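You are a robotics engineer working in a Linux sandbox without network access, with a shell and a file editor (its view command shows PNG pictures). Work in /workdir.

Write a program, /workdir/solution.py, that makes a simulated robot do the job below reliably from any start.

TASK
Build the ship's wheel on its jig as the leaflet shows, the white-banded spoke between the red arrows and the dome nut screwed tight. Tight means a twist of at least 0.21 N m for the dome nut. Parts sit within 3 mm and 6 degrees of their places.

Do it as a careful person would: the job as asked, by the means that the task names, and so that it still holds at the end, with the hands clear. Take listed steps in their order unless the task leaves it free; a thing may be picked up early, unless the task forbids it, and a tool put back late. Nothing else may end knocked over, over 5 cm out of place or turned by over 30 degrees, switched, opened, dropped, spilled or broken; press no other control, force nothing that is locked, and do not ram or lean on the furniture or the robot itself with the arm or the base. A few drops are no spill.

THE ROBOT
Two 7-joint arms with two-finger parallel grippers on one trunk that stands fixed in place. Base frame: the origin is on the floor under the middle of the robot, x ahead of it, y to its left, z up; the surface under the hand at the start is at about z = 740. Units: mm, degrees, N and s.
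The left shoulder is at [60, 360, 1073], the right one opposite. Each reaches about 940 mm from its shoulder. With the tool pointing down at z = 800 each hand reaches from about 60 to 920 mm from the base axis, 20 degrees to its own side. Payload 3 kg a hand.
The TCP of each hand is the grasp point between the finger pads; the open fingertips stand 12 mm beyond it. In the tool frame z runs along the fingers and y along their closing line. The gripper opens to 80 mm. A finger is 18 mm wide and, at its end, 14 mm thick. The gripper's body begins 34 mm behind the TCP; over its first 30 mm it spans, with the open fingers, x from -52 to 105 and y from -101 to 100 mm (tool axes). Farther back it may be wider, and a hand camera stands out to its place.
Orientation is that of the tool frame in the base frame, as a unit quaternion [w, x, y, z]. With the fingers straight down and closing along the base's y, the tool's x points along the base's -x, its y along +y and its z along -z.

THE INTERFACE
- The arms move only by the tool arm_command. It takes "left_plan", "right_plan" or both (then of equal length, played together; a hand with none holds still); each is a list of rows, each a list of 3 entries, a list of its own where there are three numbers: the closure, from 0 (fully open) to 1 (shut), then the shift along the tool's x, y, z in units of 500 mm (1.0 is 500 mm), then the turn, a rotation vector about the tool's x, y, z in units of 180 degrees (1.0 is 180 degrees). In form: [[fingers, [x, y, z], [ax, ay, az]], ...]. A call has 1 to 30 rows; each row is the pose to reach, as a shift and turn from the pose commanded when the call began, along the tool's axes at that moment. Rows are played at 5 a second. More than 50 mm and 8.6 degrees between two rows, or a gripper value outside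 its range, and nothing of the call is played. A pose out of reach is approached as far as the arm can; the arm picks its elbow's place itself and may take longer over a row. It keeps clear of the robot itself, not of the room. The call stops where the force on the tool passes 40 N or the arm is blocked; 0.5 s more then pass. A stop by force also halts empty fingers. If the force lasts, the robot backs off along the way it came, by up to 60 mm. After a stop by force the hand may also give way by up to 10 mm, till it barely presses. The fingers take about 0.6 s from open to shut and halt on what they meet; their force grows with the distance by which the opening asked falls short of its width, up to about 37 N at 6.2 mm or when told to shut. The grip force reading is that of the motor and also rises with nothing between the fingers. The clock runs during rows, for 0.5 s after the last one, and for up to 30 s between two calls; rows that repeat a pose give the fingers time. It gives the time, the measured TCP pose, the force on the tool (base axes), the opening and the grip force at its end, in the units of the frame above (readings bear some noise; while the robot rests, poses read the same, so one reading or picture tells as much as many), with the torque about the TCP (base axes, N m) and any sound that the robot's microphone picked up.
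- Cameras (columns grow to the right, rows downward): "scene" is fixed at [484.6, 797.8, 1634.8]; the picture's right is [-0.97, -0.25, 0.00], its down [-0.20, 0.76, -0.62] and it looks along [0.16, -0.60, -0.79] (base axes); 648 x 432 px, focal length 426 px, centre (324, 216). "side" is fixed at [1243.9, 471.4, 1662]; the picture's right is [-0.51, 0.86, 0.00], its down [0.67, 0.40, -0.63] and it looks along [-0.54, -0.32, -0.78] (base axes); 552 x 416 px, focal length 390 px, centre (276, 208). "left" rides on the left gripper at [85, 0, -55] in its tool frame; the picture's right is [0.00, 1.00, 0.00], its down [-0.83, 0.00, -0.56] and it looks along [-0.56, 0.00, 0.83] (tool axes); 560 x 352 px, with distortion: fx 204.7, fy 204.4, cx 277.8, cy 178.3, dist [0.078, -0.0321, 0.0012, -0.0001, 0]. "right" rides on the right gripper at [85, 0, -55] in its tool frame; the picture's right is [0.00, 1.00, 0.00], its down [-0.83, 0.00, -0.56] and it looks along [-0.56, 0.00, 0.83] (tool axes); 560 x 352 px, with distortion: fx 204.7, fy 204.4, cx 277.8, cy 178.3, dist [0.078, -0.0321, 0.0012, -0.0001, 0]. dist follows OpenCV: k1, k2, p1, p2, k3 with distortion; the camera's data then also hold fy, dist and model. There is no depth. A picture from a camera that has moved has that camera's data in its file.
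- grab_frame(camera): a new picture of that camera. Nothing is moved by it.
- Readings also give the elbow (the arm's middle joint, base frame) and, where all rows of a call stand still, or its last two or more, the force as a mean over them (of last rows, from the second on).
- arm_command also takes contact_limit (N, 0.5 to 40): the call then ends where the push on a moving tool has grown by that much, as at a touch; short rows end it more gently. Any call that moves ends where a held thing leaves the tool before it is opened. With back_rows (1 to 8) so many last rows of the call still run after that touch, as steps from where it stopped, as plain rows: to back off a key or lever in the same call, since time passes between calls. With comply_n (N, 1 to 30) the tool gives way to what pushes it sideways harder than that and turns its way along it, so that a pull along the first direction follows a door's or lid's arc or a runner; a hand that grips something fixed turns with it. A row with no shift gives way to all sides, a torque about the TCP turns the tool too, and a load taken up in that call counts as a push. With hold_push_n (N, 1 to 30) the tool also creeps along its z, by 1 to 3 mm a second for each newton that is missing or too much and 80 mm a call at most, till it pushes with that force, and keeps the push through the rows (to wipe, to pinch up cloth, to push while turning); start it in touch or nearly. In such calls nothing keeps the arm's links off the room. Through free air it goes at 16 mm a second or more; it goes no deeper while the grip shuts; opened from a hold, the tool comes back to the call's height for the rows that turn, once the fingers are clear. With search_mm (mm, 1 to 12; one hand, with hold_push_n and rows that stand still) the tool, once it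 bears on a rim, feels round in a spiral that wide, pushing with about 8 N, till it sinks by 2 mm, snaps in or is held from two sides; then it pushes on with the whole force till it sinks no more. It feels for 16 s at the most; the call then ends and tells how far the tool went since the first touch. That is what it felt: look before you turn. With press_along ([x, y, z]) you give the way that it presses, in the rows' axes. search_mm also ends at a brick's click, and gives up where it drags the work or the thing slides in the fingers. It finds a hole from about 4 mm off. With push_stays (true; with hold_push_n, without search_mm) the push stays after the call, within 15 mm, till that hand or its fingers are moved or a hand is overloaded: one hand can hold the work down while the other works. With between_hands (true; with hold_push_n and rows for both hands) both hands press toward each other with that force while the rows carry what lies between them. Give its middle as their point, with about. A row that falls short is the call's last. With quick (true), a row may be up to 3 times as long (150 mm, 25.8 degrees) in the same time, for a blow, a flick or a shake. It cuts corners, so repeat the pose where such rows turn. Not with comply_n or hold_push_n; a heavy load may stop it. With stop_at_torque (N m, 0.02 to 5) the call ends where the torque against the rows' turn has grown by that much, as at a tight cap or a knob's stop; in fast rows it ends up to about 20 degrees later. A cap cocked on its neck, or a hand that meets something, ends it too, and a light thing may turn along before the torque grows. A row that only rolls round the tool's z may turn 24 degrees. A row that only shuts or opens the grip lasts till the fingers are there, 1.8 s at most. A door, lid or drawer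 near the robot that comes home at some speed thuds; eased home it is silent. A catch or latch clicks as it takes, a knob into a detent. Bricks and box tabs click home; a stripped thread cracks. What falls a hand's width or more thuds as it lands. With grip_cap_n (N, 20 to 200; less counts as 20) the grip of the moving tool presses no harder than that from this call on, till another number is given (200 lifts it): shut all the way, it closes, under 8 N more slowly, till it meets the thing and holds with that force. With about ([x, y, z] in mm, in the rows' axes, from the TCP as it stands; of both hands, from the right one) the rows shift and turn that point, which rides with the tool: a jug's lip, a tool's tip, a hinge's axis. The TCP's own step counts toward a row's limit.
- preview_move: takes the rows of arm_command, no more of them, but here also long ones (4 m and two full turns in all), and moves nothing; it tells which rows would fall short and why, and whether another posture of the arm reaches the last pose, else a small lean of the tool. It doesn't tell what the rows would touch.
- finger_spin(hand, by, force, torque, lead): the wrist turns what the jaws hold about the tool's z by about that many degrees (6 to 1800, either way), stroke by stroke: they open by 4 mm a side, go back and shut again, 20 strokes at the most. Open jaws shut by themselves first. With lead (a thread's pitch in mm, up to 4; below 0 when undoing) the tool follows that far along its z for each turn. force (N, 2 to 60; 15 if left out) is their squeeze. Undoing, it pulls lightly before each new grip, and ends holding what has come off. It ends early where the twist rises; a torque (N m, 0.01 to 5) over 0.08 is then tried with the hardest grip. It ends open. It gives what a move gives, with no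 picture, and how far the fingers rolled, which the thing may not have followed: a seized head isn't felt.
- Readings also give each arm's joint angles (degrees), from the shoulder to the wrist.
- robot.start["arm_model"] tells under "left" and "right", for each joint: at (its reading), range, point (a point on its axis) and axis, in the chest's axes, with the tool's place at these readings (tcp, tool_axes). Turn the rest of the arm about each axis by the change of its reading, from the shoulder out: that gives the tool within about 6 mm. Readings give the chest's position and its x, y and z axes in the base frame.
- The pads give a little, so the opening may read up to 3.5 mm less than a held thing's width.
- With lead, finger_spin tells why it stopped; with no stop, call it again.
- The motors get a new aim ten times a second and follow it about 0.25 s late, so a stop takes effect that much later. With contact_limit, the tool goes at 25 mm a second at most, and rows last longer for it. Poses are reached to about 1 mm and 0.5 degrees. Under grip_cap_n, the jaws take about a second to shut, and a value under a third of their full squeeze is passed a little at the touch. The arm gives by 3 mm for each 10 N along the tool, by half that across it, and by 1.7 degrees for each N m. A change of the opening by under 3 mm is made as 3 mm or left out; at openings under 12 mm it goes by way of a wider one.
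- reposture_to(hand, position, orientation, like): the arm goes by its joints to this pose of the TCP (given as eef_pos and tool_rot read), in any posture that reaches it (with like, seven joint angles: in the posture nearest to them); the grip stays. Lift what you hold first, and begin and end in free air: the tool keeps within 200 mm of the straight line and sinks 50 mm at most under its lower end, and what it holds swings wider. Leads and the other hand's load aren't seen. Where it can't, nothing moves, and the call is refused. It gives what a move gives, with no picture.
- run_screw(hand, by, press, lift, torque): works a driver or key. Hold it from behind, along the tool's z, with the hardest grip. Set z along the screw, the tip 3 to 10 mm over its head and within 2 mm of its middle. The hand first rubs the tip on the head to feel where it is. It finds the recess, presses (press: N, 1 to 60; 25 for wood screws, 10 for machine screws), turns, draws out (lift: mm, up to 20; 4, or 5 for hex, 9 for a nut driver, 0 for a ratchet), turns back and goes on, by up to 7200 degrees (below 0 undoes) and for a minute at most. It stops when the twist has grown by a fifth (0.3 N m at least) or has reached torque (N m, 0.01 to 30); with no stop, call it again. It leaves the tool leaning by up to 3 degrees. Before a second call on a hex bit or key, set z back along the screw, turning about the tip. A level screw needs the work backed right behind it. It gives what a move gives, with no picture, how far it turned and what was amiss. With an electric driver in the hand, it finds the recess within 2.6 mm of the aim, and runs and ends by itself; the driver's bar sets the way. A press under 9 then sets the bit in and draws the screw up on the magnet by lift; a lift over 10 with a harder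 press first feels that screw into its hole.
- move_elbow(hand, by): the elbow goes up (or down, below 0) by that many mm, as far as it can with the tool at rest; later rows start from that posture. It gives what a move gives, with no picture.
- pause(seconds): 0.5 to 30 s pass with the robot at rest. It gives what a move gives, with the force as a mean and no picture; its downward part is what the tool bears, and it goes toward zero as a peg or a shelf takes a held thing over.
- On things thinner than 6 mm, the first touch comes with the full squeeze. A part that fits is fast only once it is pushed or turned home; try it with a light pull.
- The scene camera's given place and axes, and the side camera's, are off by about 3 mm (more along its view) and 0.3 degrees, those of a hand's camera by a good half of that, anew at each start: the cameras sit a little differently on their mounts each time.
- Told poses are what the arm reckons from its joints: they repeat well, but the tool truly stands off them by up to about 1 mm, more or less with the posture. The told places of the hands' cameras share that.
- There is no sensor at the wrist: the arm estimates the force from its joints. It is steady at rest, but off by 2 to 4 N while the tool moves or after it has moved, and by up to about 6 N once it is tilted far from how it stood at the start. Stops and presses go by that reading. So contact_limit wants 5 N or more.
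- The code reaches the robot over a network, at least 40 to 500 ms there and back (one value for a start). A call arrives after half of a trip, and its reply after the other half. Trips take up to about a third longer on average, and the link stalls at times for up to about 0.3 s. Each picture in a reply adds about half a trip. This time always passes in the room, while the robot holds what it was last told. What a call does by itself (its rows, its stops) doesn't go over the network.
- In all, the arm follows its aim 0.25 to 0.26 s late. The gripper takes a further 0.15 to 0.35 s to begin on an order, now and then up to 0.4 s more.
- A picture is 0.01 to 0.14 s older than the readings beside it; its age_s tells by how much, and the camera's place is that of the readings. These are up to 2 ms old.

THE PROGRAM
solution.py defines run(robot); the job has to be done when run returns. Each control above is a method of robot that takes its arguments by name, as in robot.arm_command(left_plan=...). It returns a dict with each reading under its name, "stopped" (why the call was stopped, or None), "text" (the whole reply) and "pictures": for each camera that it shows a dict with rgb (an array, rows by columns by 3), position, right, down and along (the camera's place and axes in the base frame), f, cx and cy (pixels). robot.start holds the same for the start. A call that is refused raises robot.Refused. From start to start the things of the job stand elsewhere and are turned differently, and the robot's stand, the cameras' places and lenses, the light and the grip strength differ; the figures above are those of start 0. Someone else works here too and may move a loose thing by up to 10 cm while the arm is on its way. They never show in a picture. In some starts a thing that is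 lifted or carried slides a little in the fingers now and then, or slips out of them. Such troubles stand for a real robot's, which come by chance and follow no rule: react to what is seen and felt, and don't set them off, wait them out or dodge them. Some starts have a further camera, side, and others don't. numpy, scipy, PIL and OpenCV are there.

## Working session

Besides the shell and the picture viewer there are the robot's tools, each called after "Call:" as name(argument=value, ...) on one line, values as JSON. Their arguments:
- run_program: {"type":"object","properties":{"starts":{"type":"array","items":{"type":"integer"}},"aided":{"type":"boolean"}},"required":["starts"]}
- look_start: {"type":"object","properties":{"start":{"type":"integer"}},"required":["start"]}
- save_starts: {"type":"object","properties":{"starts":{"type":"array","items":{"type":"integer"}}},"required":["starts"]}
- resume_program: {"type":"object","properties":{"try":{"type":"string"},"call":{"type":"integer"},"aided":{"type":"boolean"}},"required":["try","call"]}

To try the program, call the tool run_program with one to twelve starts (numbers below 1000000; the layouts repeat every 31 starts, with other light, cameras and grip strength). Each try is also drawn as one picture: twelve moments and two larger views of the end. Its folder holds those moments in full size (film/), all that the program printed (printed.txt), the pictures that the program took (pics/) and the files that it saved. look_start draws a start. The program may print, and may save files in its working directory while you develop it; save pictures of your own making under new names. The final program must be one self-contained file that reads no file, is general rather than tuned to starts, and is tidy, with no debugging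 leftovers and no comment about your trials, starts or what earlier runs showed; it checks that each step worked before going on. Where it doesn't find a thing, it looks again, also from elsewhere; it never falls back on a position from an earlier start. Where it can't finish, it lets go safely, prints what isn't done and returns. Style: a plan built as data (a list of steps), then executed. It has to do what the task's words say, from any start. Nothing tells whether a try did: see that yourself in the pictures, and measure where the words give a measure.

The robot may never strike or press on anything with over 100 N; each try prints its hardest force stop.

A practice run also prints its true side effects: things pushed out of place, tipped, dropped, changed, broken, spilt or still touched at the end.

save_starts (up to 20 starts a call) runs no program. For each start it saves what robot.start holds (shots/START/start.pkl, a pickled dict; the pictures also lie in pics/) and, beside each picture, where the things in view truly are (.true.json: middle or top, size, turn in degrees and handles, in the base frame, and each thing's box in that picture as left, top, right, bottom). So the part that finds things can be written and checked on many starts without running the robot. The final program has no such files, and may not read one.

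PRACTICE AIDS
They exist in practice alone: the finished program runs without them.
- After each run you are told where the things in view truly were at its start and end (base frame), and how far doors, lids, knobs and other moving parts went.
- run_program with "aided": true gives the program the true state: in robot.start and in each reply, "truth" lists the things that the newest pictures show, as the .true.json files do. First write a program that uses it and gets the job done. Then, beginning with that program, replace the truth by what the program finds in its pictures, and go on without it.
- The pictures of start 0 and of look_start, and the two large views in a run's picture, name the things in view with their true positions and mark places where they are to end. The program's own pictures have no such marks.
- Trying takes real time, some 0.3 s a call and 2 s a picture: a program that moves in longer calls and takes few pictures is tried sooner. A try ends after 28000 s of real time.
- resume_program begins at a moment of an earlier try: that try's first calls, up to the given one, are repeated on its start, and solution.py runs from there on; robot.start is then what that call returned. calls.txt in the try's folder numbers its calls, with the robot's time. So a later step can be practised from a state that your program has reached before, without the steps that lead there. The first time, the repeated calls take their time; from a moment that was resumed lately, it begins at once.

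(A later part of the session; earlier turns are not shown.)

Call:
run_program(starts=[61,45,62,63,64,65,67,68])

```text
start 61: the program ran to its end; ended at 1565 s after 638 calls; force stops 0; side effects: none; picture: runs/052_start61/film.png
truly, at the start (base frame, mm): wheel hub middle [708.0, -92.0, 758.0], turned 114.0 degrees; wheel spoke middle [625.0, 430.0, 751.0], turned 88.0 degrees; rim segment middle [400.0, -157.0, 750.0], turned 12.0 degrees; wheel spoke middle [493.0, 436.0, 751.0], turned -90.0 degrees; rim segment middle [406.0, -300.0, 750.0], turned -4.0 degrees; king spoke middle [537.0, 463.0, 751.0], turned 94.0 degrees; rim segment middle [471.0, -122.0, 750.0], turned 2.0 degrees; wheel spoke middle [759.0, 438.0, 751.0], turned 85.0 degrees; rim segment middle [512.0, -265.0, 750.0], turned -6.0 degrees; wheel spoke middle [389.0, 433.0, 751.0], turned -88.0 degrees; rim segment middle [533.0, -133.0, 750.0], turned 10.0 degrees; wheel spoke middle [584.0, 436.0, 751.0], turned -90.0 degrees; rim segment middle [611.0, -381.0, 750.0], turned -68.0 degrees; wheel spoke middle [689.0, 378.0, 751.0], turned -102.0 degrees; rim segment middle [606.0, -156.0, 750.0], turned 158.0 degrees; wheel spoke middle [452.0, 416.0, 751.0], turned 88.0 degrees
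truly, at the end (base frame, mm): wheel hub middle [585.0, 120.0, 770.0], turned 90.0 degrees; wheel spoke middle [584.0, 16.0, 763.0], turned -90.0 degrees; rim segment middle [540.0, 228.0, 762.0], turned 113.0 degrees; wheel spoke middle [513.0, 47.0, 763.0], turned -135.0 degrees; rim segment middle [540.0, 11.0, 762.0], turned -113.0 degrees; king spoke middle [689.0, 120.0, 763.0], turned 0.0 degrees; rim segment middle [693.0, 166.0, 762.0], turned 23.0 degrees; wheel spoke middle [585.0, 224.0, 763.0], turned 90.0 degrees; rim segment middle [693.0, 74.0, 762.0], turned -23.0 degrees; wheel spoke middle [512.0, 193.0, 763.0], turned 135.0 degrees; rim segment middle [629.0, 229.0, 762.0], turned 67.0 degrees; wheel spoke middle [658.0, 194.0, 763.0], turned 45.0 degrees; rim segment middle [629.0, 11.0, 762.0], turned -67.0 degrees; wheel spoke middle [482.0, 121.0, 763.0], turned 180.0 degrees; rim segment middle [478.0, 165.0, 762.0], turned 157.0 degrees; wheel spoke middle [658.0, 47.0, 763.0], turned -45.0 degrees
seat the hub: forced drop
seat the spoke at 45 degrees: forced drop
seat the segment at 292.5 degrees: forced drop
seat the cap: the cap slipped out of the fingers
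start the dome nut: forced drop
seat the segment at 202.5 degrees: forced drop
start the dome nut: forced drop

start 45: the program ran to its end; ended at 2179 s after 988 calls; force stops 0; side effects: none; picture: runs/052_start45/film.png
truly, at the start (base frame, mm): wheel hub middle [831.0, -135.0, 758.0], turned 176.0 degrees; wheel spoke middle [733.0, 392.0, 751.0], turned 88.0 degrees; rim segment middle [507.0, -236.0, 750.0], turned 23.0 degrees; wheel spoke middle [588.0, 377.0, 751.0], turned -90.0 degrees; rim segment middle [509.0, -334.0, 750.0], turned 126.0 degrees; king spoke middle [641.0, 421.0, 751.0], turned 86.0 degrees; rim segment middle [686.0, -212.0, 750.0], turned -13.0 degrees; wheel spoke middle [867.0, 375.0, 751.0], turned 57.0 degrees; rim segment middle [571.0, -417.0, 750.0], turned 79.0 degrees; wheel spoke middle [486.0, 381.0, 751.0], turned -88.0 degrees; rim segment middle [620.0, -159.0, 750.0], turned -9.0 degrees; wheel spoke middle [693.0, 387.0, 751.0], turned -90.0 degrees; rim segment middle [645.0, -313.0, 750.0], turned 3.0 degrees; wheel spoke middle [775.0, 385.0, 751.0], turned -90.0 degrees; rim segment middle [775.0, -259.0, 750.0], turned 61.0 degrees; wheel spoke middle [541.0, 350.0, 751.0], turned 96.0 degrees
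truly, at the end (base frame, mm): wheel hub middle [685.0, 70.0, 770.0], turned -180.0 degrees; wheel spoke middle [685.0, 173.0, 763.0], turned 90.0 degrees; rim segment middle [793.0, 26.0, 762.0], turned -23.0 degrees; wheel spoke middle [611.0, -4.0, 763.0], turned -135.0 degrees; rim segment middle [576.0, 24.0, 762.0], turned -157.0 degrees; king spoke middle [789.0, 70.0, 763.0], turned 0.0 degrees; rim segment middle [729.0, 178.0, 762.0], turned 67.0 degrees; wheel spoke middle [758.0, -3.0, 763.0], turned -45.0 degrees; rim segment middle [578.0, 114.0, 762.0], turned 157.0 degrees; wheel spoke middle [758.0, 143.0, 763.0], turned 45.0 degrees; rim segment middle [793.0, 115.0, 762.0], turned 23.0 degrees; wheel spoke middle [684.0, -34.0, 763.0], turned -90.0 degrees; rim segment middle [729.0, -39.0, 762.0], turned -68.0 degrees; wheel spoke middle [581.0, 70.0, 763.0], turned 180.0 degrees; rim segment middle [641.0, 178.0, 762.0], turned 112.0 degrees; wheel spoke middle [612.0, 143.0, 763.0], turned 135.0 degrees
seat the hub: forced drop
seat the white-banded spoke at 0 degrees: the white-banded spoke is no longer where it was
seat the spoke at 270 degrees: forced drop
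seat the spoke at 135 degrees: forced drop
seat the spoke at 135 degrees: forced drop
seat the spoke at 225 degrees: forced drop
seat the spoke at 315 degrees: the spoke slipped out of the fingers
seat the spoke at 315 degrees: the spoke slipped out of the fingers
seat the spoke at 315 degrees: forced drop
seat the segment at 22.5 degrees: forced drop
seat the segment at 112.5 degrees: forced drop
seat the segment at 112.5 degrees: forced drop
seat the segment at 67.5 degrees: forced drop
seat the segment at 67.5 degrees: forced drop
seat the segment at 157.5 degrees: forced drop
seat the segment at 247.5 degrees: forced drop
seat the cap: forced drop
seat the cap: forced drop
start the dome nut: forced drop
start the dome nut: forced drop

start 62: the program ran to its end; ended at 1666 s after 786 calls; force stops 0; side effects: none; picture: runs/052_start62/film.png
truly, at the start (base frame, mm): wheel hub middle [791.0, -94.0, 758.0], turned 5.0 degrees; wheel spoke middle [732.0, 451.0, 751.0], turned 89.0 degrees; rim segment middle [502.0, -222.0, 750.0], turned 164.0 degrees; wheel spoke middle [593.0, 385.0, 751.0], turned -94.0 degrees; rim segment middle [623.0, -427.0, 750.0], turned 56.0 degrees; king spoke middle [642.0, 489.0, 751.0], turned 90.0 degrees; rim segment middle [563.0, -113.0, 750.0], turned -3.0 degrees; wheel spoke middle [851.0, 463.0, 751.0], turned -113.0 degrees; rim segment middle [576.0, -231.0, 750.0], turned 11.0 degrees; wheel spoke middle [488.0, 432.0, 751.0], turned -86.0 degrees; rim segment middle [503.0, -30.0, 750.0], turned -11.0 degrees; wheel spoke middle [688.0, 439.0, 751.0], turned -90.0 degrees; rim segment middle [635.0, -270.0, 750.0], turned -4.0 degrees; wheel spoke middle [775.0, 435.0, 751.0], turned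 -90.0 degrees; rim segment middle [676.0, -156.0, 750.0], turned -3.0 degrees; wheel spoke middle [548.0, 464.0, 751.0], turned 90.0 degrees
truly, at the end (base frame, mm): wheel hub middle [685.0, 119.0, 770.0], turned 1.0 degrees; wheel spoke middle [685.0, 223.0, 763.0], turned 90.0 degrees; rim segment middle [577.0, 165.0, 762.0], turned 157.0 degrees; wheel spoke middle [582.0, 119.0, 763.0], turned 180.0 degrees; rim segment middle [793.0, 75.0, 762.0], turned -22.0 degrees; king spoke middle [788.0, 120.0, 763.0], turned 0.0 degrees; rim segment middle [730.0, 228.0, 762.0], turned 68.0 degrees; wheel spoke middle [612.0, 46.0, 763.0], turned -136.0 degrees; rim segment middle [640.0, 228.0, 762.0], turned 112.0 degrees; wheel spoke middle [685.0, 17.0, 763.0], turned -91.0 degrees; rim segment middle [640.0, 12.0, 762.0], turned -112.0 degrees; wheel spoke middle [612.0, 193.0, 763.0], turned 134.0 degrees; rim segment middle [729.0, 12.0, 762.0], turned -67.0 degrees; wheel spoke middle [758.0, 47.0, 763.0], turned -46.0 degrees; rim segment middle [793.0, 165.0, 762.0], turned 23.0 degrees; wheel spoke middle [758.0, 193.0, 763.0], turned 45.0 degrees
seat the spoke at 225 degrees: forced drop
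seat the spoke at 225 degrees: forced drop
seat the segment at 22.5 degrees: forced drop
seat the white-banded spoke at 0 degrees: forced drop
seat the white-banded spoke at 0 degrees: forced drop
seat the segment at 202.5 degrees: the segment slipped out of the fingers
seat the segment at 202.5 degrees: forced drop
seat the segment at 202.5 degrees: the segment slipped out of the fingers
seat the segment at 202.5 degrees: forced drop
seat the segment at 247.5 degrees: forced drop
seat the segment at 337.5 degrees: forced drop
seat the cap: forced drop
seat the cap: forced drop
start the dome nut: forced drop
start the dome nut: forced drop

start 63: the program ran to its end; ended at 1204 s after 585 calls; force stops 0; side effects: none; picture: runs/052_start63/film.png
truly, at the start (base frame, mm): wheel hub middle [677.0, -119.0, 758.0], turned -173.0 degrees; wheel spoke middle [587.0, 451.0, 751.0], turned 89.0 degrees; rim segment middle [335.0, -183.0, 750.0], turned 5.0 degrees; wheel spoke middle [443.0, 386.0, 751.0], turned -90.0 degrees; rim segment middle [406.0, -304.0, 750.0], turned 0.0 degrees; king spoke middle [488.0, 411.0, 751.0], turned 88.0 degrees; rim segment middle [488.0, -168.0, 750.0], turned -5.0 degrees; wheel spoke middle [719.0, 410.0, 751.0], turned 120.0 degrees; rim segment middle [435.0, -440.0, 750.0], turned -152.0 degrees; wheel spoke middle [342.0, 400.0, 751.0], turned -88.0 degrees; rim segment middle [577.0, -243.0, 750.0], turned 53.0 degrees; wheel spoke middle [541.0, 378.0, 751.0], turned -87.0 degrees; rim segment middle [486.0, -306.0, 750.0], turned -3.0 degrees; wheel spoke middle [625.0, 386.0, 751.0], turned -90.0 degrees; rim segment middle [804.0, -205.0, 750.0], turned -51.0 degrees; wheel spoke middle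 [398.0, 426.0, 751.0], turned 87.0 degrees
truly, at the end (base frame, mm): wheel hub middle [535.0, 70.0, 770.0], turned 180.0 degrees; wheel spoke middle [608.0, 144.0, 763.0], turned 45.0 degrees; rim segment middle [490.0, 178.0, 762.0], turned 113.0 degrees; wheel spoke middle [535.0, -33.0, 763.0], turned -90.0 degrees; rim segment middle [643.0, 24.0, 762.0], turned -23.0 degrees; king spoke middle [638.0, 70.0, 763.0], turned 0.0 degrees; rim segment middle [580.0, 178.0, 762.0], turned 67.0 degrees; wheel spoke middle [535.0, 174.0, 763.0], turned 90.0 degrees; rim segment middle [490.0, -38.0, 762.0], turned -112.0 degrees; wheel spoke middle [462.0, 143.0, 763.0], turned 135.0 degrees; rim segment middle [426.0, 114.0, 762.0], turned 158.0 degrees; wheel spoke middle [462.0, -3.0, 763.0], turned -135.0 degrees; rim segment middle [642.0, 115.0, 762.0], turned 22.0 degrees; wheel spoke middle [431.0, 69.0, 763.0], turned -180.0 degrees; rim segment middle [579.0, -37.0, 762.0], turned -68.0 degrees; wheel spoke middle [608.0, -3.0, 763.0], turned -45.0 degrees
seat the hub: forced drop
seat the hub: forced drop
seat the white-banded spoke at 0 degrees: forced drop
seat the spoke at 225 degrees: forced drop
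seat the segment at 67.5 degrees: forced drop
seat the segment at 67.5 degrees: forced drop
seat the cap: forced drop
seat the cap: forced drop

start 64: the program ran to its end; ended at 1755 s after 777 calls; force stops 0; side effects: none; picture: runs/052_start64/film.png
truly, at the start (base frame, mm): wheel hub middle [757.0, -158.0, 758.0], turned 10.0 degrees; wheel spoke middle [681.0, 399.0, 751.0], turned 85.0 degrees; rim segment middle [459.0, -160.0, 750.0], turned -9.0 degrees; wheel spoke middle [543.0, 386.0, 751.0], turned -90.0 degrees; rim segment middle [441.0, -267.0, 750.0], turned -11.0 degrees; king spoke middle [587.0, 396.0, 751.0], turned 90.0 degrees; rim segment middle [529.0, -159.0, 750.0], turned 2.0 degrees; wheel spoke middle [857.0, 340.0, 751.0], turned 125.0 degrees; rim segment middle [504.0, -316.0, 750.0], turned 11.0 degrees; wheel spoke middle [446.0, 287.0, 751.0], turned -84.0 degrees; rim segment middle [588.0, -171.0, 750.0], turned -2.0 degrees; wheel spoke middle [634.0, 386.0, 751.0], turned -90.0 degrees; rim segment middle [589.0, -343.0, 750.0], turned 5.0 degrees; wheel spoke middle [741.0, 377.0, 751.0], turned -88.0 degrees; rim segment middle [656.0, -204.0, 750.0], turned 20.0 degrees; wheel spoke middle [498.0, 414.0, 751.0], turned 90.0 degrees
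truly, at the end (base frame, mm): wheel hub middle [635.0, 70.0, 770.0], turned 0.0 degrees; wheel spoke middle [708.0, 143.0, 763.0], turned 45.0 degrees; rim segment middle [590.0, -38.0, 762.0], turned -113.0 degrees; wheel spoke middle [562.0, -3.0, 763.0], turned -135.0 degrees; rim segment middle [680.0, -39.0, 762.0], turned -68.0 degrees; king spoke middle [739.0, 71.0, 763.0], turned 0.0 degrees; rim segment middle [679.0, 179.0, 762.0], turned 67.0 degrees; wheel spoke middle [562.0, 143.0, 763.0], turned 135.0 degrees; rim segment middle [526.0, 26.0, 762.0], turned -158.0 degrees; wheel spoke middle [635.0, -34.0, 763.0], turned -90.0 degrees; rim segment middle [743.0, 115.0, 762.0], turned 23.0 degrees; wheel spoke middle [531.0, 70.0, 763.0], turned 180.0 degrees; rim segment middle [527.0, 115.0, 762.0], turned 157.0 degrees; wheel spoke middle [709.0, -3.0, 763.0], turned -45.0 degrees; rim segment middle [590.0, 178.0, 762.0], turned 112.0 degrees; wheel spoke middle [634.0, 174.0, 763.0], turned 90.0 degrees
seat the hub: forced drop
seat the white-banded spoke at 0 degrees: forced drop
seat the white-banded spoke at 0 degrees: forced drop
seat the spoke at 45 degrees: forced drop
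seat the spoke at 225 degrees: forced drop
seat the spoke at 315 degrees: forced drop
seat the segment at 22.5 degrees: forced drop
seat the segment at 112.5 degrees: the segment is no longer where it was
seat the segment at 247.5 degrees: forced drop
seat the segment at 247.5 degrees: forced drop
start the dome nut: forced drop
start the dome nut: forced drop
start the dome nut: forced drop
seat the segment at 202.5 degrees: forced drop

start 65: the program ran to its end; ended at 2092 s after 931 calls; force stops 0; side effects: none; picture: runs/052_start65/film.png
truly, at the start (base frame, mm): wheel hub middle [708.0, -45.0, 758.0], turned 150.0 degrees; wheel spoke middle [636.0, 471.0, 751.0], turned 91.0 degrees; rim segment middle [391.0, -156.0, 750.0], turned -3.0 degrees; wheel spoke middle [492.0, 392.0, 751.0], turned -88.0 degrees; rim segment middle [401.0, -285.0, 750.0], turned 7.0 degrees; king spoke middle [537.0, 448.0, 751.0], turned 93.0 degrees; rim segment middle [453.0, -176.0, 750.0], turned -1.0 degrees; wheel spoke middle [731.0, 491.0, 751.0], turned 81.0 degrees; rim segment middle [519.0, -276.0, 750.0], turned 14.0 degrees; wheel spoke middle [387.0, 423.0, 751.0], turned -96.0 degrees; rim segment middle [528.0, -169.0, 750.0], turned -18.0 degrees; wheel spoke middle [584.0, 436.0, 751.0], turned -90.0 degrees; rim segment middle [661.0, -181.0, 750.0], turned -28.0 degrees; wheel spoke middle [675.0, 436.0, 751.0], turned -90.0 degrees; rim segment middle [850.0, -173.0, 750.0], turned 145.0 degrees; wheel spoke middle [446.0, 479.0, 751.0], turned 88.0 degrees
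truly, at the end (base frame, mm): wheel hub middle [585.0, 120.0, 770.0], turned -180.0 degrees; wheel spoke middle [586.0, 223.0, 763.0], turned 90.0 degrees; rim segment middle [539.0, 227.0, 762.0], turned 113.0 degrees; wheel spoke middle [585.0, 16.0, 763.0], turned -90.0 degrees; rim segment middle [693.0, 75.0, 762.0], turned -22.0 degrees; king spoke middle [689.0, 120.0, 763.0], turned 0.0 degrees; rim segment middle [630.0, 229.0, 762.0], turned 67.0 degrees; wheel spoke middle [658.0, 194.0, 763.0], turned 45.0 degrees; rim segment middle [540.0, 12.0, 762.0], turned -113.0 degrees; wheel spoke middle [511.0, 193.0, 763.0], turned 135.0 degrees; rim segment middle [693.0, 165.0, 762.0], turned 23.0 degrees; wheel spoke middle [512.0, 47.0, 763.0], turned -135.0 degrees; rim segment middle [630.0, 11.0, 762.0], turned -68.0 degrees; wheel spoke middle [482.0, 120.0, 763.0], turned -180.0 degrees; rim segment middle [478.0, 76.0, 762.0], turned -158.0 degrees; wheel spoke middle [658.0, 47.0, 763.0], turned -45.0 degrees
seat the hub: forced drop
seat the hub: forced drop
seat the spoke at 45 degrees: forced drop
seat the spoke at 45 degrees: forced drop
seat the spoke at 135 degrees: forced drop
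seat the spoke at 135 degrees: forced drop
seat the segment at 112.5 degrees: forced drop
seat the segment at 67.5 degrees: forced drop
seat the segment at 157.5 degrees: forced drop
seat the segment at 157.5 degrees: forced drop
seat the segment at 247.5 degrees: forced drop
seat the segment at 247.5 degrees: forced drop
seat the cap: forced drop
start the dome nut: forced drop
start the dome nut: forced drop
start the dome nut: the dome nut is not seen in its place
seat the segment at 112.5 degrees: the fingers did not get hold of the dome nut
seat the segment at 112.5 degrees: forced drop

start 67: the program ran to its end; ended at 2074 s after 976 calls; force stops 2, the hardest at 40 N; side effects: none; picture: runs/052_start67/film.png
truly, at the start (base frame, mm): wheel hub middle [613.0, -122.0, 758.0], turned 30.0 degrees; wheel spoke middle [530.0, 464.0, 751.0], turned 90.0 degrees; rim segment middle [291.0, -126.0, 750.0], turned 0.0 degrees; wheel spoke middle [397.0, 422.0, 751.0], turned -92.0 degrees; rim segment middle [303.0, -250.0, 750.0], turned -175.0 degrees; king spoke middle [439.0, 464.0, 751.0], turned 90.0 degrees; rim segment middle [412.0, -104.0, 750.0], turned 152.0 degrees; wheel spoke middle [615.0, 501.0, 751.0], turned 90.0 degrees; rim segment middle [374.0, -218.0, 750.0], turned -9.0 degrees; wheel spoke middle [304.0, 462.0, 751.0], turned -90.0 degrees; rim segment middle [402.0, -349.0, 750.0], turned -61.0 degrees; wheel spoke middle [490.0, 456.0, 751.0], turned -90.0 degrees; rim segment middle [461.0, -247.0, 750.0], turned 41.0 degrees; wheel spoke middle [570.0, 424.0, 751.0], turned -88.0 degrees; rim segment middle [514.0, -110.0, 750.0], turned -13.0 degrees; wheel spoke middle [347.0, 468.0, 751.0], turned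 92.0 degrees
truly, at the end (base frame, mm): wheel hub middle [485.0, 120.0, 770.0], turned 0.0 degrees; wheel spoke middle [412.0, 46.0, 763.0], turned -135.0 degrees; rim segment middle [594.0, 75.0, 762.0], turned -23.0 degrees; wheel spoke middle [382.0, 120.0, 763.0], turned 180.0 degrees; rim segment middle [378.0, 75.0, 762.0], turned -158.0 degrees; king spoke middle [589.0, 119.0, 763.0], turned 0.0 degrees; rim segment middle [530.0, 228.0, 762.0], turned 68.0 degrees; wheel spoke middle [485.0, 222.0, 763.0], turned 90.0 degrees; rim segment middle [440.0, 12.0, 762.0], turned -112.0 degrees; wheel spoke middle [412.0, 193.0, 763.0], turned 135.0 degrees; rim segment middle [530.0, 13.0, 762.0], turned -68.0 degrees; wheel spoke middle [485.0, 17.0, 763.0], turned -90.0 degrees; rim segment middle [594.0, 164.0, 762.0], turned 22.0 degrees; wheel spoke middle [558.0, 47.0, 763.0], turned -45.0 degrees; rim segment middle [441.0, 228.0, 762.0], turned 112.0 degrees; wheel spoke middle [559.0, 193.0, 763.0], turned 45.0 degrees
seat the hub: forced drop
seat the spoke at 90 degrees: forced drop
seat the spoke at 180 degrees: forced drop
seat the spoke at 45 degrees: forced drop
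seat the spoke at 135 degrees: forced drop
seat the spoke at 135 degrees: forced drop
seat the spoke at 315 degrees: forced drop
seat the spoke at 315 degrees: forced drop
seat the segment at 112.5 degrees: forced drop
seat the segment at 292.5 degrees: forced drop
seat the segment at 67.5 degrees: forced drop
seat the segment at 67.5 degrees: forced drop
seat the cap: forced drop
seat the cap: forced drop
start the dome nut: forced drop
seat the segment at 202.5 degrees: the fingers did not get hold of the dome nut

start 68: the program ran to its end; ended at 1588 s after 746 calls; force stops 0; side effects: none; picture: runs/052_start68/film.png
truly, at the start (base frame, mm): wheel hub middle [745.0, -83.0, 758.0], turned -122.0 degrees; wheel spoke middle [630.0, 452.0, 751.0], turned 92.0 degrees; rim segment middle [437.0, -147.0, 750.0], turned 108.0 degrees; wheel spoke middle [492.0, 411.0, 751.0], turned -93.0 degrees; rim segment middle [407.0, -365.0, 750.0], turned -50.0 degrees; king spoke middle [539.0, 464.0, 751.0], turned 90.0 degrees; rim segment middle [725.0, -342.0, 750.0], turned -136.0 degrees; wheel spoke middle [764.0, 469.0, 751.0], turned 99.0 degrees; rim segment middle [396.0, -259.0, 750.0], turned 8.0 degrees; wheel spoke middle [392.0, 432.0, 751.0], turned -94.0 degrees; rim segment middle [583.0, -396.0, 750.0], turned -70.0 degrees; wheel spoke middle [584.0, 431.0, 751.0], turned -90.0 degrees; rim segment middle [487.0, -238.0, 750.0], turned -17.0 degrees; wheel spoke middle [686.0, 403.0, 751.0], turned -89.0 degrees; rim segment middle [608.0, -130.0, 750.0], turned 21.0 degrees; wheel spoke middle [437.0, 460.0, 751.0], turned 91.0 degrees
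truly, at the end (base frame, mm): wheel hub middle [585.0, 120.0, 770.0], turned -90.0 degrees; wheel spoke middle [659.0, 193.0, 763.0], turned 45.0 degrees; rim segment middle [539.0, 227.0, 762.0], turned 112.0 degrees; wheel spoke middle [481.0, 120.0, 763.0], turned 180.0 degrees; rim segment middle [541.0, 12.0, 762.0], turned -112.0 degrees; king spoke middle [689.0, 120.0, 763.0], turned 0.0 degrees; rim segment middle [476.0, 164.0, 762.0], turned 158.0 degrees; wheel spoke middle [585.0, 223.0, 763.0], turned 90.0 degrees; rim segment middle [631.0, 228.0, 762.0], turned 68.0 degrees; wheel spoke middle [511.0, 193.0, 763.0], turned 135.0 degrees; rim segment middle [629.0, 13.0, 762.0], turned -67.0 degrees; wheel spoke middle [512.0, 46.0, 763.0], turned -135.0 degrees; rim segment middle [693.0, 76.0, 762.0], turned -23.0 degrees; wheel spoke middle [585.0, 17.0, 763.0], turned -90.0 degrees; rim segment middle [693.0, 164.0, 762.0], turned 23.0 degrees; wheel spoke middle [658.0, 48.0, 763.0], turned -45.0 degrees
seat the hub: the hub slipped out of the fingers
seat the white-banded spoke at 0 degrees: forced drop
seat the white-banded spoke at 0 degrees: forced drop
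seat the spoke at 90 degrees: forced drop
seat the spoke at 180 degrees: forced drop
seat the spoke at 135 degrees: forced drop
seat the spoke at 225 degrees: forced drop
seat the segment at 112.5 degrees: the segment slipped out of the fingers
seat the segment at 337.5 degrees: forced drop
seat the cap: forced drop
seat the cap: forced drop
start the dome nut: forced drop
start the dome nut: forced drop
```

```bash
cd /workdir && for d in runs/052_*; do echo $d $(grep -c FORCED $d/log.txt) $(tail -1 $d/log.txt) $(grep " confirm" $d/log.txt | tail -1); done; grep -B8 -A2 "40 N" runs/052_start67/log.txt | sed -E 's/array//g; s/ +/ /g' | cut -c1-210 | head -40; grep -h hemming runs/052_*/log.txt | cut -c1-150
```

```text
runs/052_start45 18 END [] confirm [ 0.67 0.41 0.37 -0.11 -0.79 -0. ] 0.78
runs/052_start61 6 END [] confirm [ 0.16 0.4 -0.5 0.42 -0.53 0. ] 0.68
runs/052_start62 13 END [] confirm [ 0.46 -0.19 0.04 0.12 -0.78 0. ] 0.86
runs/052_start63 8 END [] confirm [ 0.11 0.03 -0.09 -0.52 0.41 0. ] 0.84
runs/052_start64 13 END [] confirm [-0.14 0.02 -1.17 -0.76 0.46 0. ] 0.85
runs/052_start65 16 END [] confirm [ 0.06 0.12 -0.64 0.27 -0.22 0. ] 0.83
runs/052_start67 15 END [] confirm [ 0.76 -0.17 0.12 -0.5 -0.67 -0. ] 0.71
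runs/052_start68 12 END [] confirm [-0.24 -0.37 -1.34 -0.29 -0.31 -0. ] 0.81
 cmd left 26 {'contact_limit': 6.0} None
 lower [ 0.85 0.15 0.16 0.2 -0.14 -0.05] [3.2, -0.5, -3.6]
 look 22 left t 118.5
 sight 0.85 [-0.23 -0.18 -0.19 0.1 0.05 -0.31]
 held [-0.13 0.03 0.23 -0.24 -0.04 0.03] 0.83 [] 
 cmd left 3 {} None
 cmd left 18 {'contact_limit': 6.0} stopped in row 5 (left hand): the force on the tool changed by as much as was asked; the commanded pose now lies on the row's line, as far along as the tool got
 lower STOP [ 0.61 -0.3 18.19 0.07 -0.18 -0. ] [2.8, 0.6, -2.9]
 cmd left 2 {'hold_push_n': 8, 'search_mm': 3, 'press_along': [0.014135420771826784, -0.005677373924489726, 0.9998839719212049]} stopped in row 2 (left hand): the force on the tool passed its limit at 40 N (the
 feel ['the left tool went since the first touch: [-0.3, -0.2, 0.0]', 'stopped in row 2 (left hand): the force on the tool passed its limit at 40 N (the readings are from after the stop); the commanded pose is 
 FELT 0.9
 cmd left 3 {} None
--
 look 182 right t 1707.2
 inspect [ 0.08 -0.37 -0.36 0. 0. -1.07] 0.81
 way right 26 ('relay', ([ 560., -100.]), 0, ([ 2., -1., 18., -169., 45., 22.]), 27.7) [401.46 85.36] lean 15 [128. 13. -68.] [122. 23. -93.]
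 cmd right 4 {} None
 swing right [-0.26 -0.37 -0.34 0.06 0.11 0.04] [ 52. 17. 0. 131. 0. 26. -65.] [ 38. 17. 13. 130. 20. 28. -79.] None
 cmd right 3 {} None
 cmd right 3 {} None
 cmd right 3 {} None
 cmd right 8 {'contact_limit': 10} stopped in row 8 (right hand): the force on the tool passed its limit at 40 N (the readings are from after the stop); the commanded pose is now the measured one
 down stopped in row 8 (right hand): the force on the tool passed its limit at 40 N (the readings are from after the stop); the commanded pose is now the measured one [ 0.36 -0.24 -0.34 -0.03 0.18 0.06] [0.0, -
TROUBLE the fingers did not get hold of the dome nut
STEP seat the segment at 202.5 degrees
--
 sight 0.84 [-0.14 -0.32 -0.1 -0.05 0.07 -0.27]
 held [ 0.06 1.56 0.16 2.32 0.8 -2.66] 0.75 [0.75, 0.71, 0.74, 0.74, 0.74] slid
 cmd left 3 {} None
 cmd left 8 {'contact_limit': 6.0} stopped in row 7 (left hand): the force on the tool changed by as much as was asked; the commanded pose now lies on the row's line, as far along as the tool got
 lower STOP [ 0.4 -0.57 5.28 0.18 0.14 -0.02] [0.3, 1.7, -1.2]
 cmd left 2 {'hold_push_n': 8, 'search_mm': 3, 'press_along': [0.008539060703322643, -0.03957564667886533, 0.9991800901900791]} stopped in row 2 (left hand): it sank and bears again, or is held from two sides; 
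 feel ['the left tool went since the first touch: [-1.5, 0.6, -4.5]', 'stopped in row 2 (left hand): it sank and bears again, or is held from two sides; the commanded pose is now the measured one']
 FELT 0.8
 spin ['t: 1921.0', 'stops so far: 2, the hardest at 40 N', 'fingers rolled: 720.0', 'strokes: 6'] [484.82 120.86 812.57] 42.5
 cmd left 3 {} None
 cmd left 3 {} None
--
 swing left [ 0.34 0.29 -0.6 -0.24 -0.08 -0.11] [ 29. 9. 0. 140. 0. 31. -62.] [ 30. 9. -0. 140. 0. 31. -63.] None
 cmd left 2 {} None
 hemming [('spoke', array([564.,  70.]), True), ('spoke', array([600., 155.]), True)]
 hemming [('white-banded spoke', array([805., 120.]), True), ('spoke', array([770.,  35.]), False)]
```

```bash
cd /workdir && python3 final.py && grep -n -E "log\(|keep\(|open\(|pickle|truth|FORCED|import " solution.py; md5sum solution.py; cp solution.py final_053.py
```

```text
unused def run
2004 lines
7:import math
8:from collections import Counter
9:from dataclasses import dataclass
10:from functools import lru_cache
11:from itertools import product
13:import cv2
14:import numpy as np
15:from scipy.ndimage import maximum_filter1d
16:from scipy.optimize import linear_sum_assignment
17:from scipy.spatial.transform import Rotation
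456:        logs = np.log(self.smooth + 4)
930feb4fc16777b5d1b2e5027055a2e1  solution.py
```

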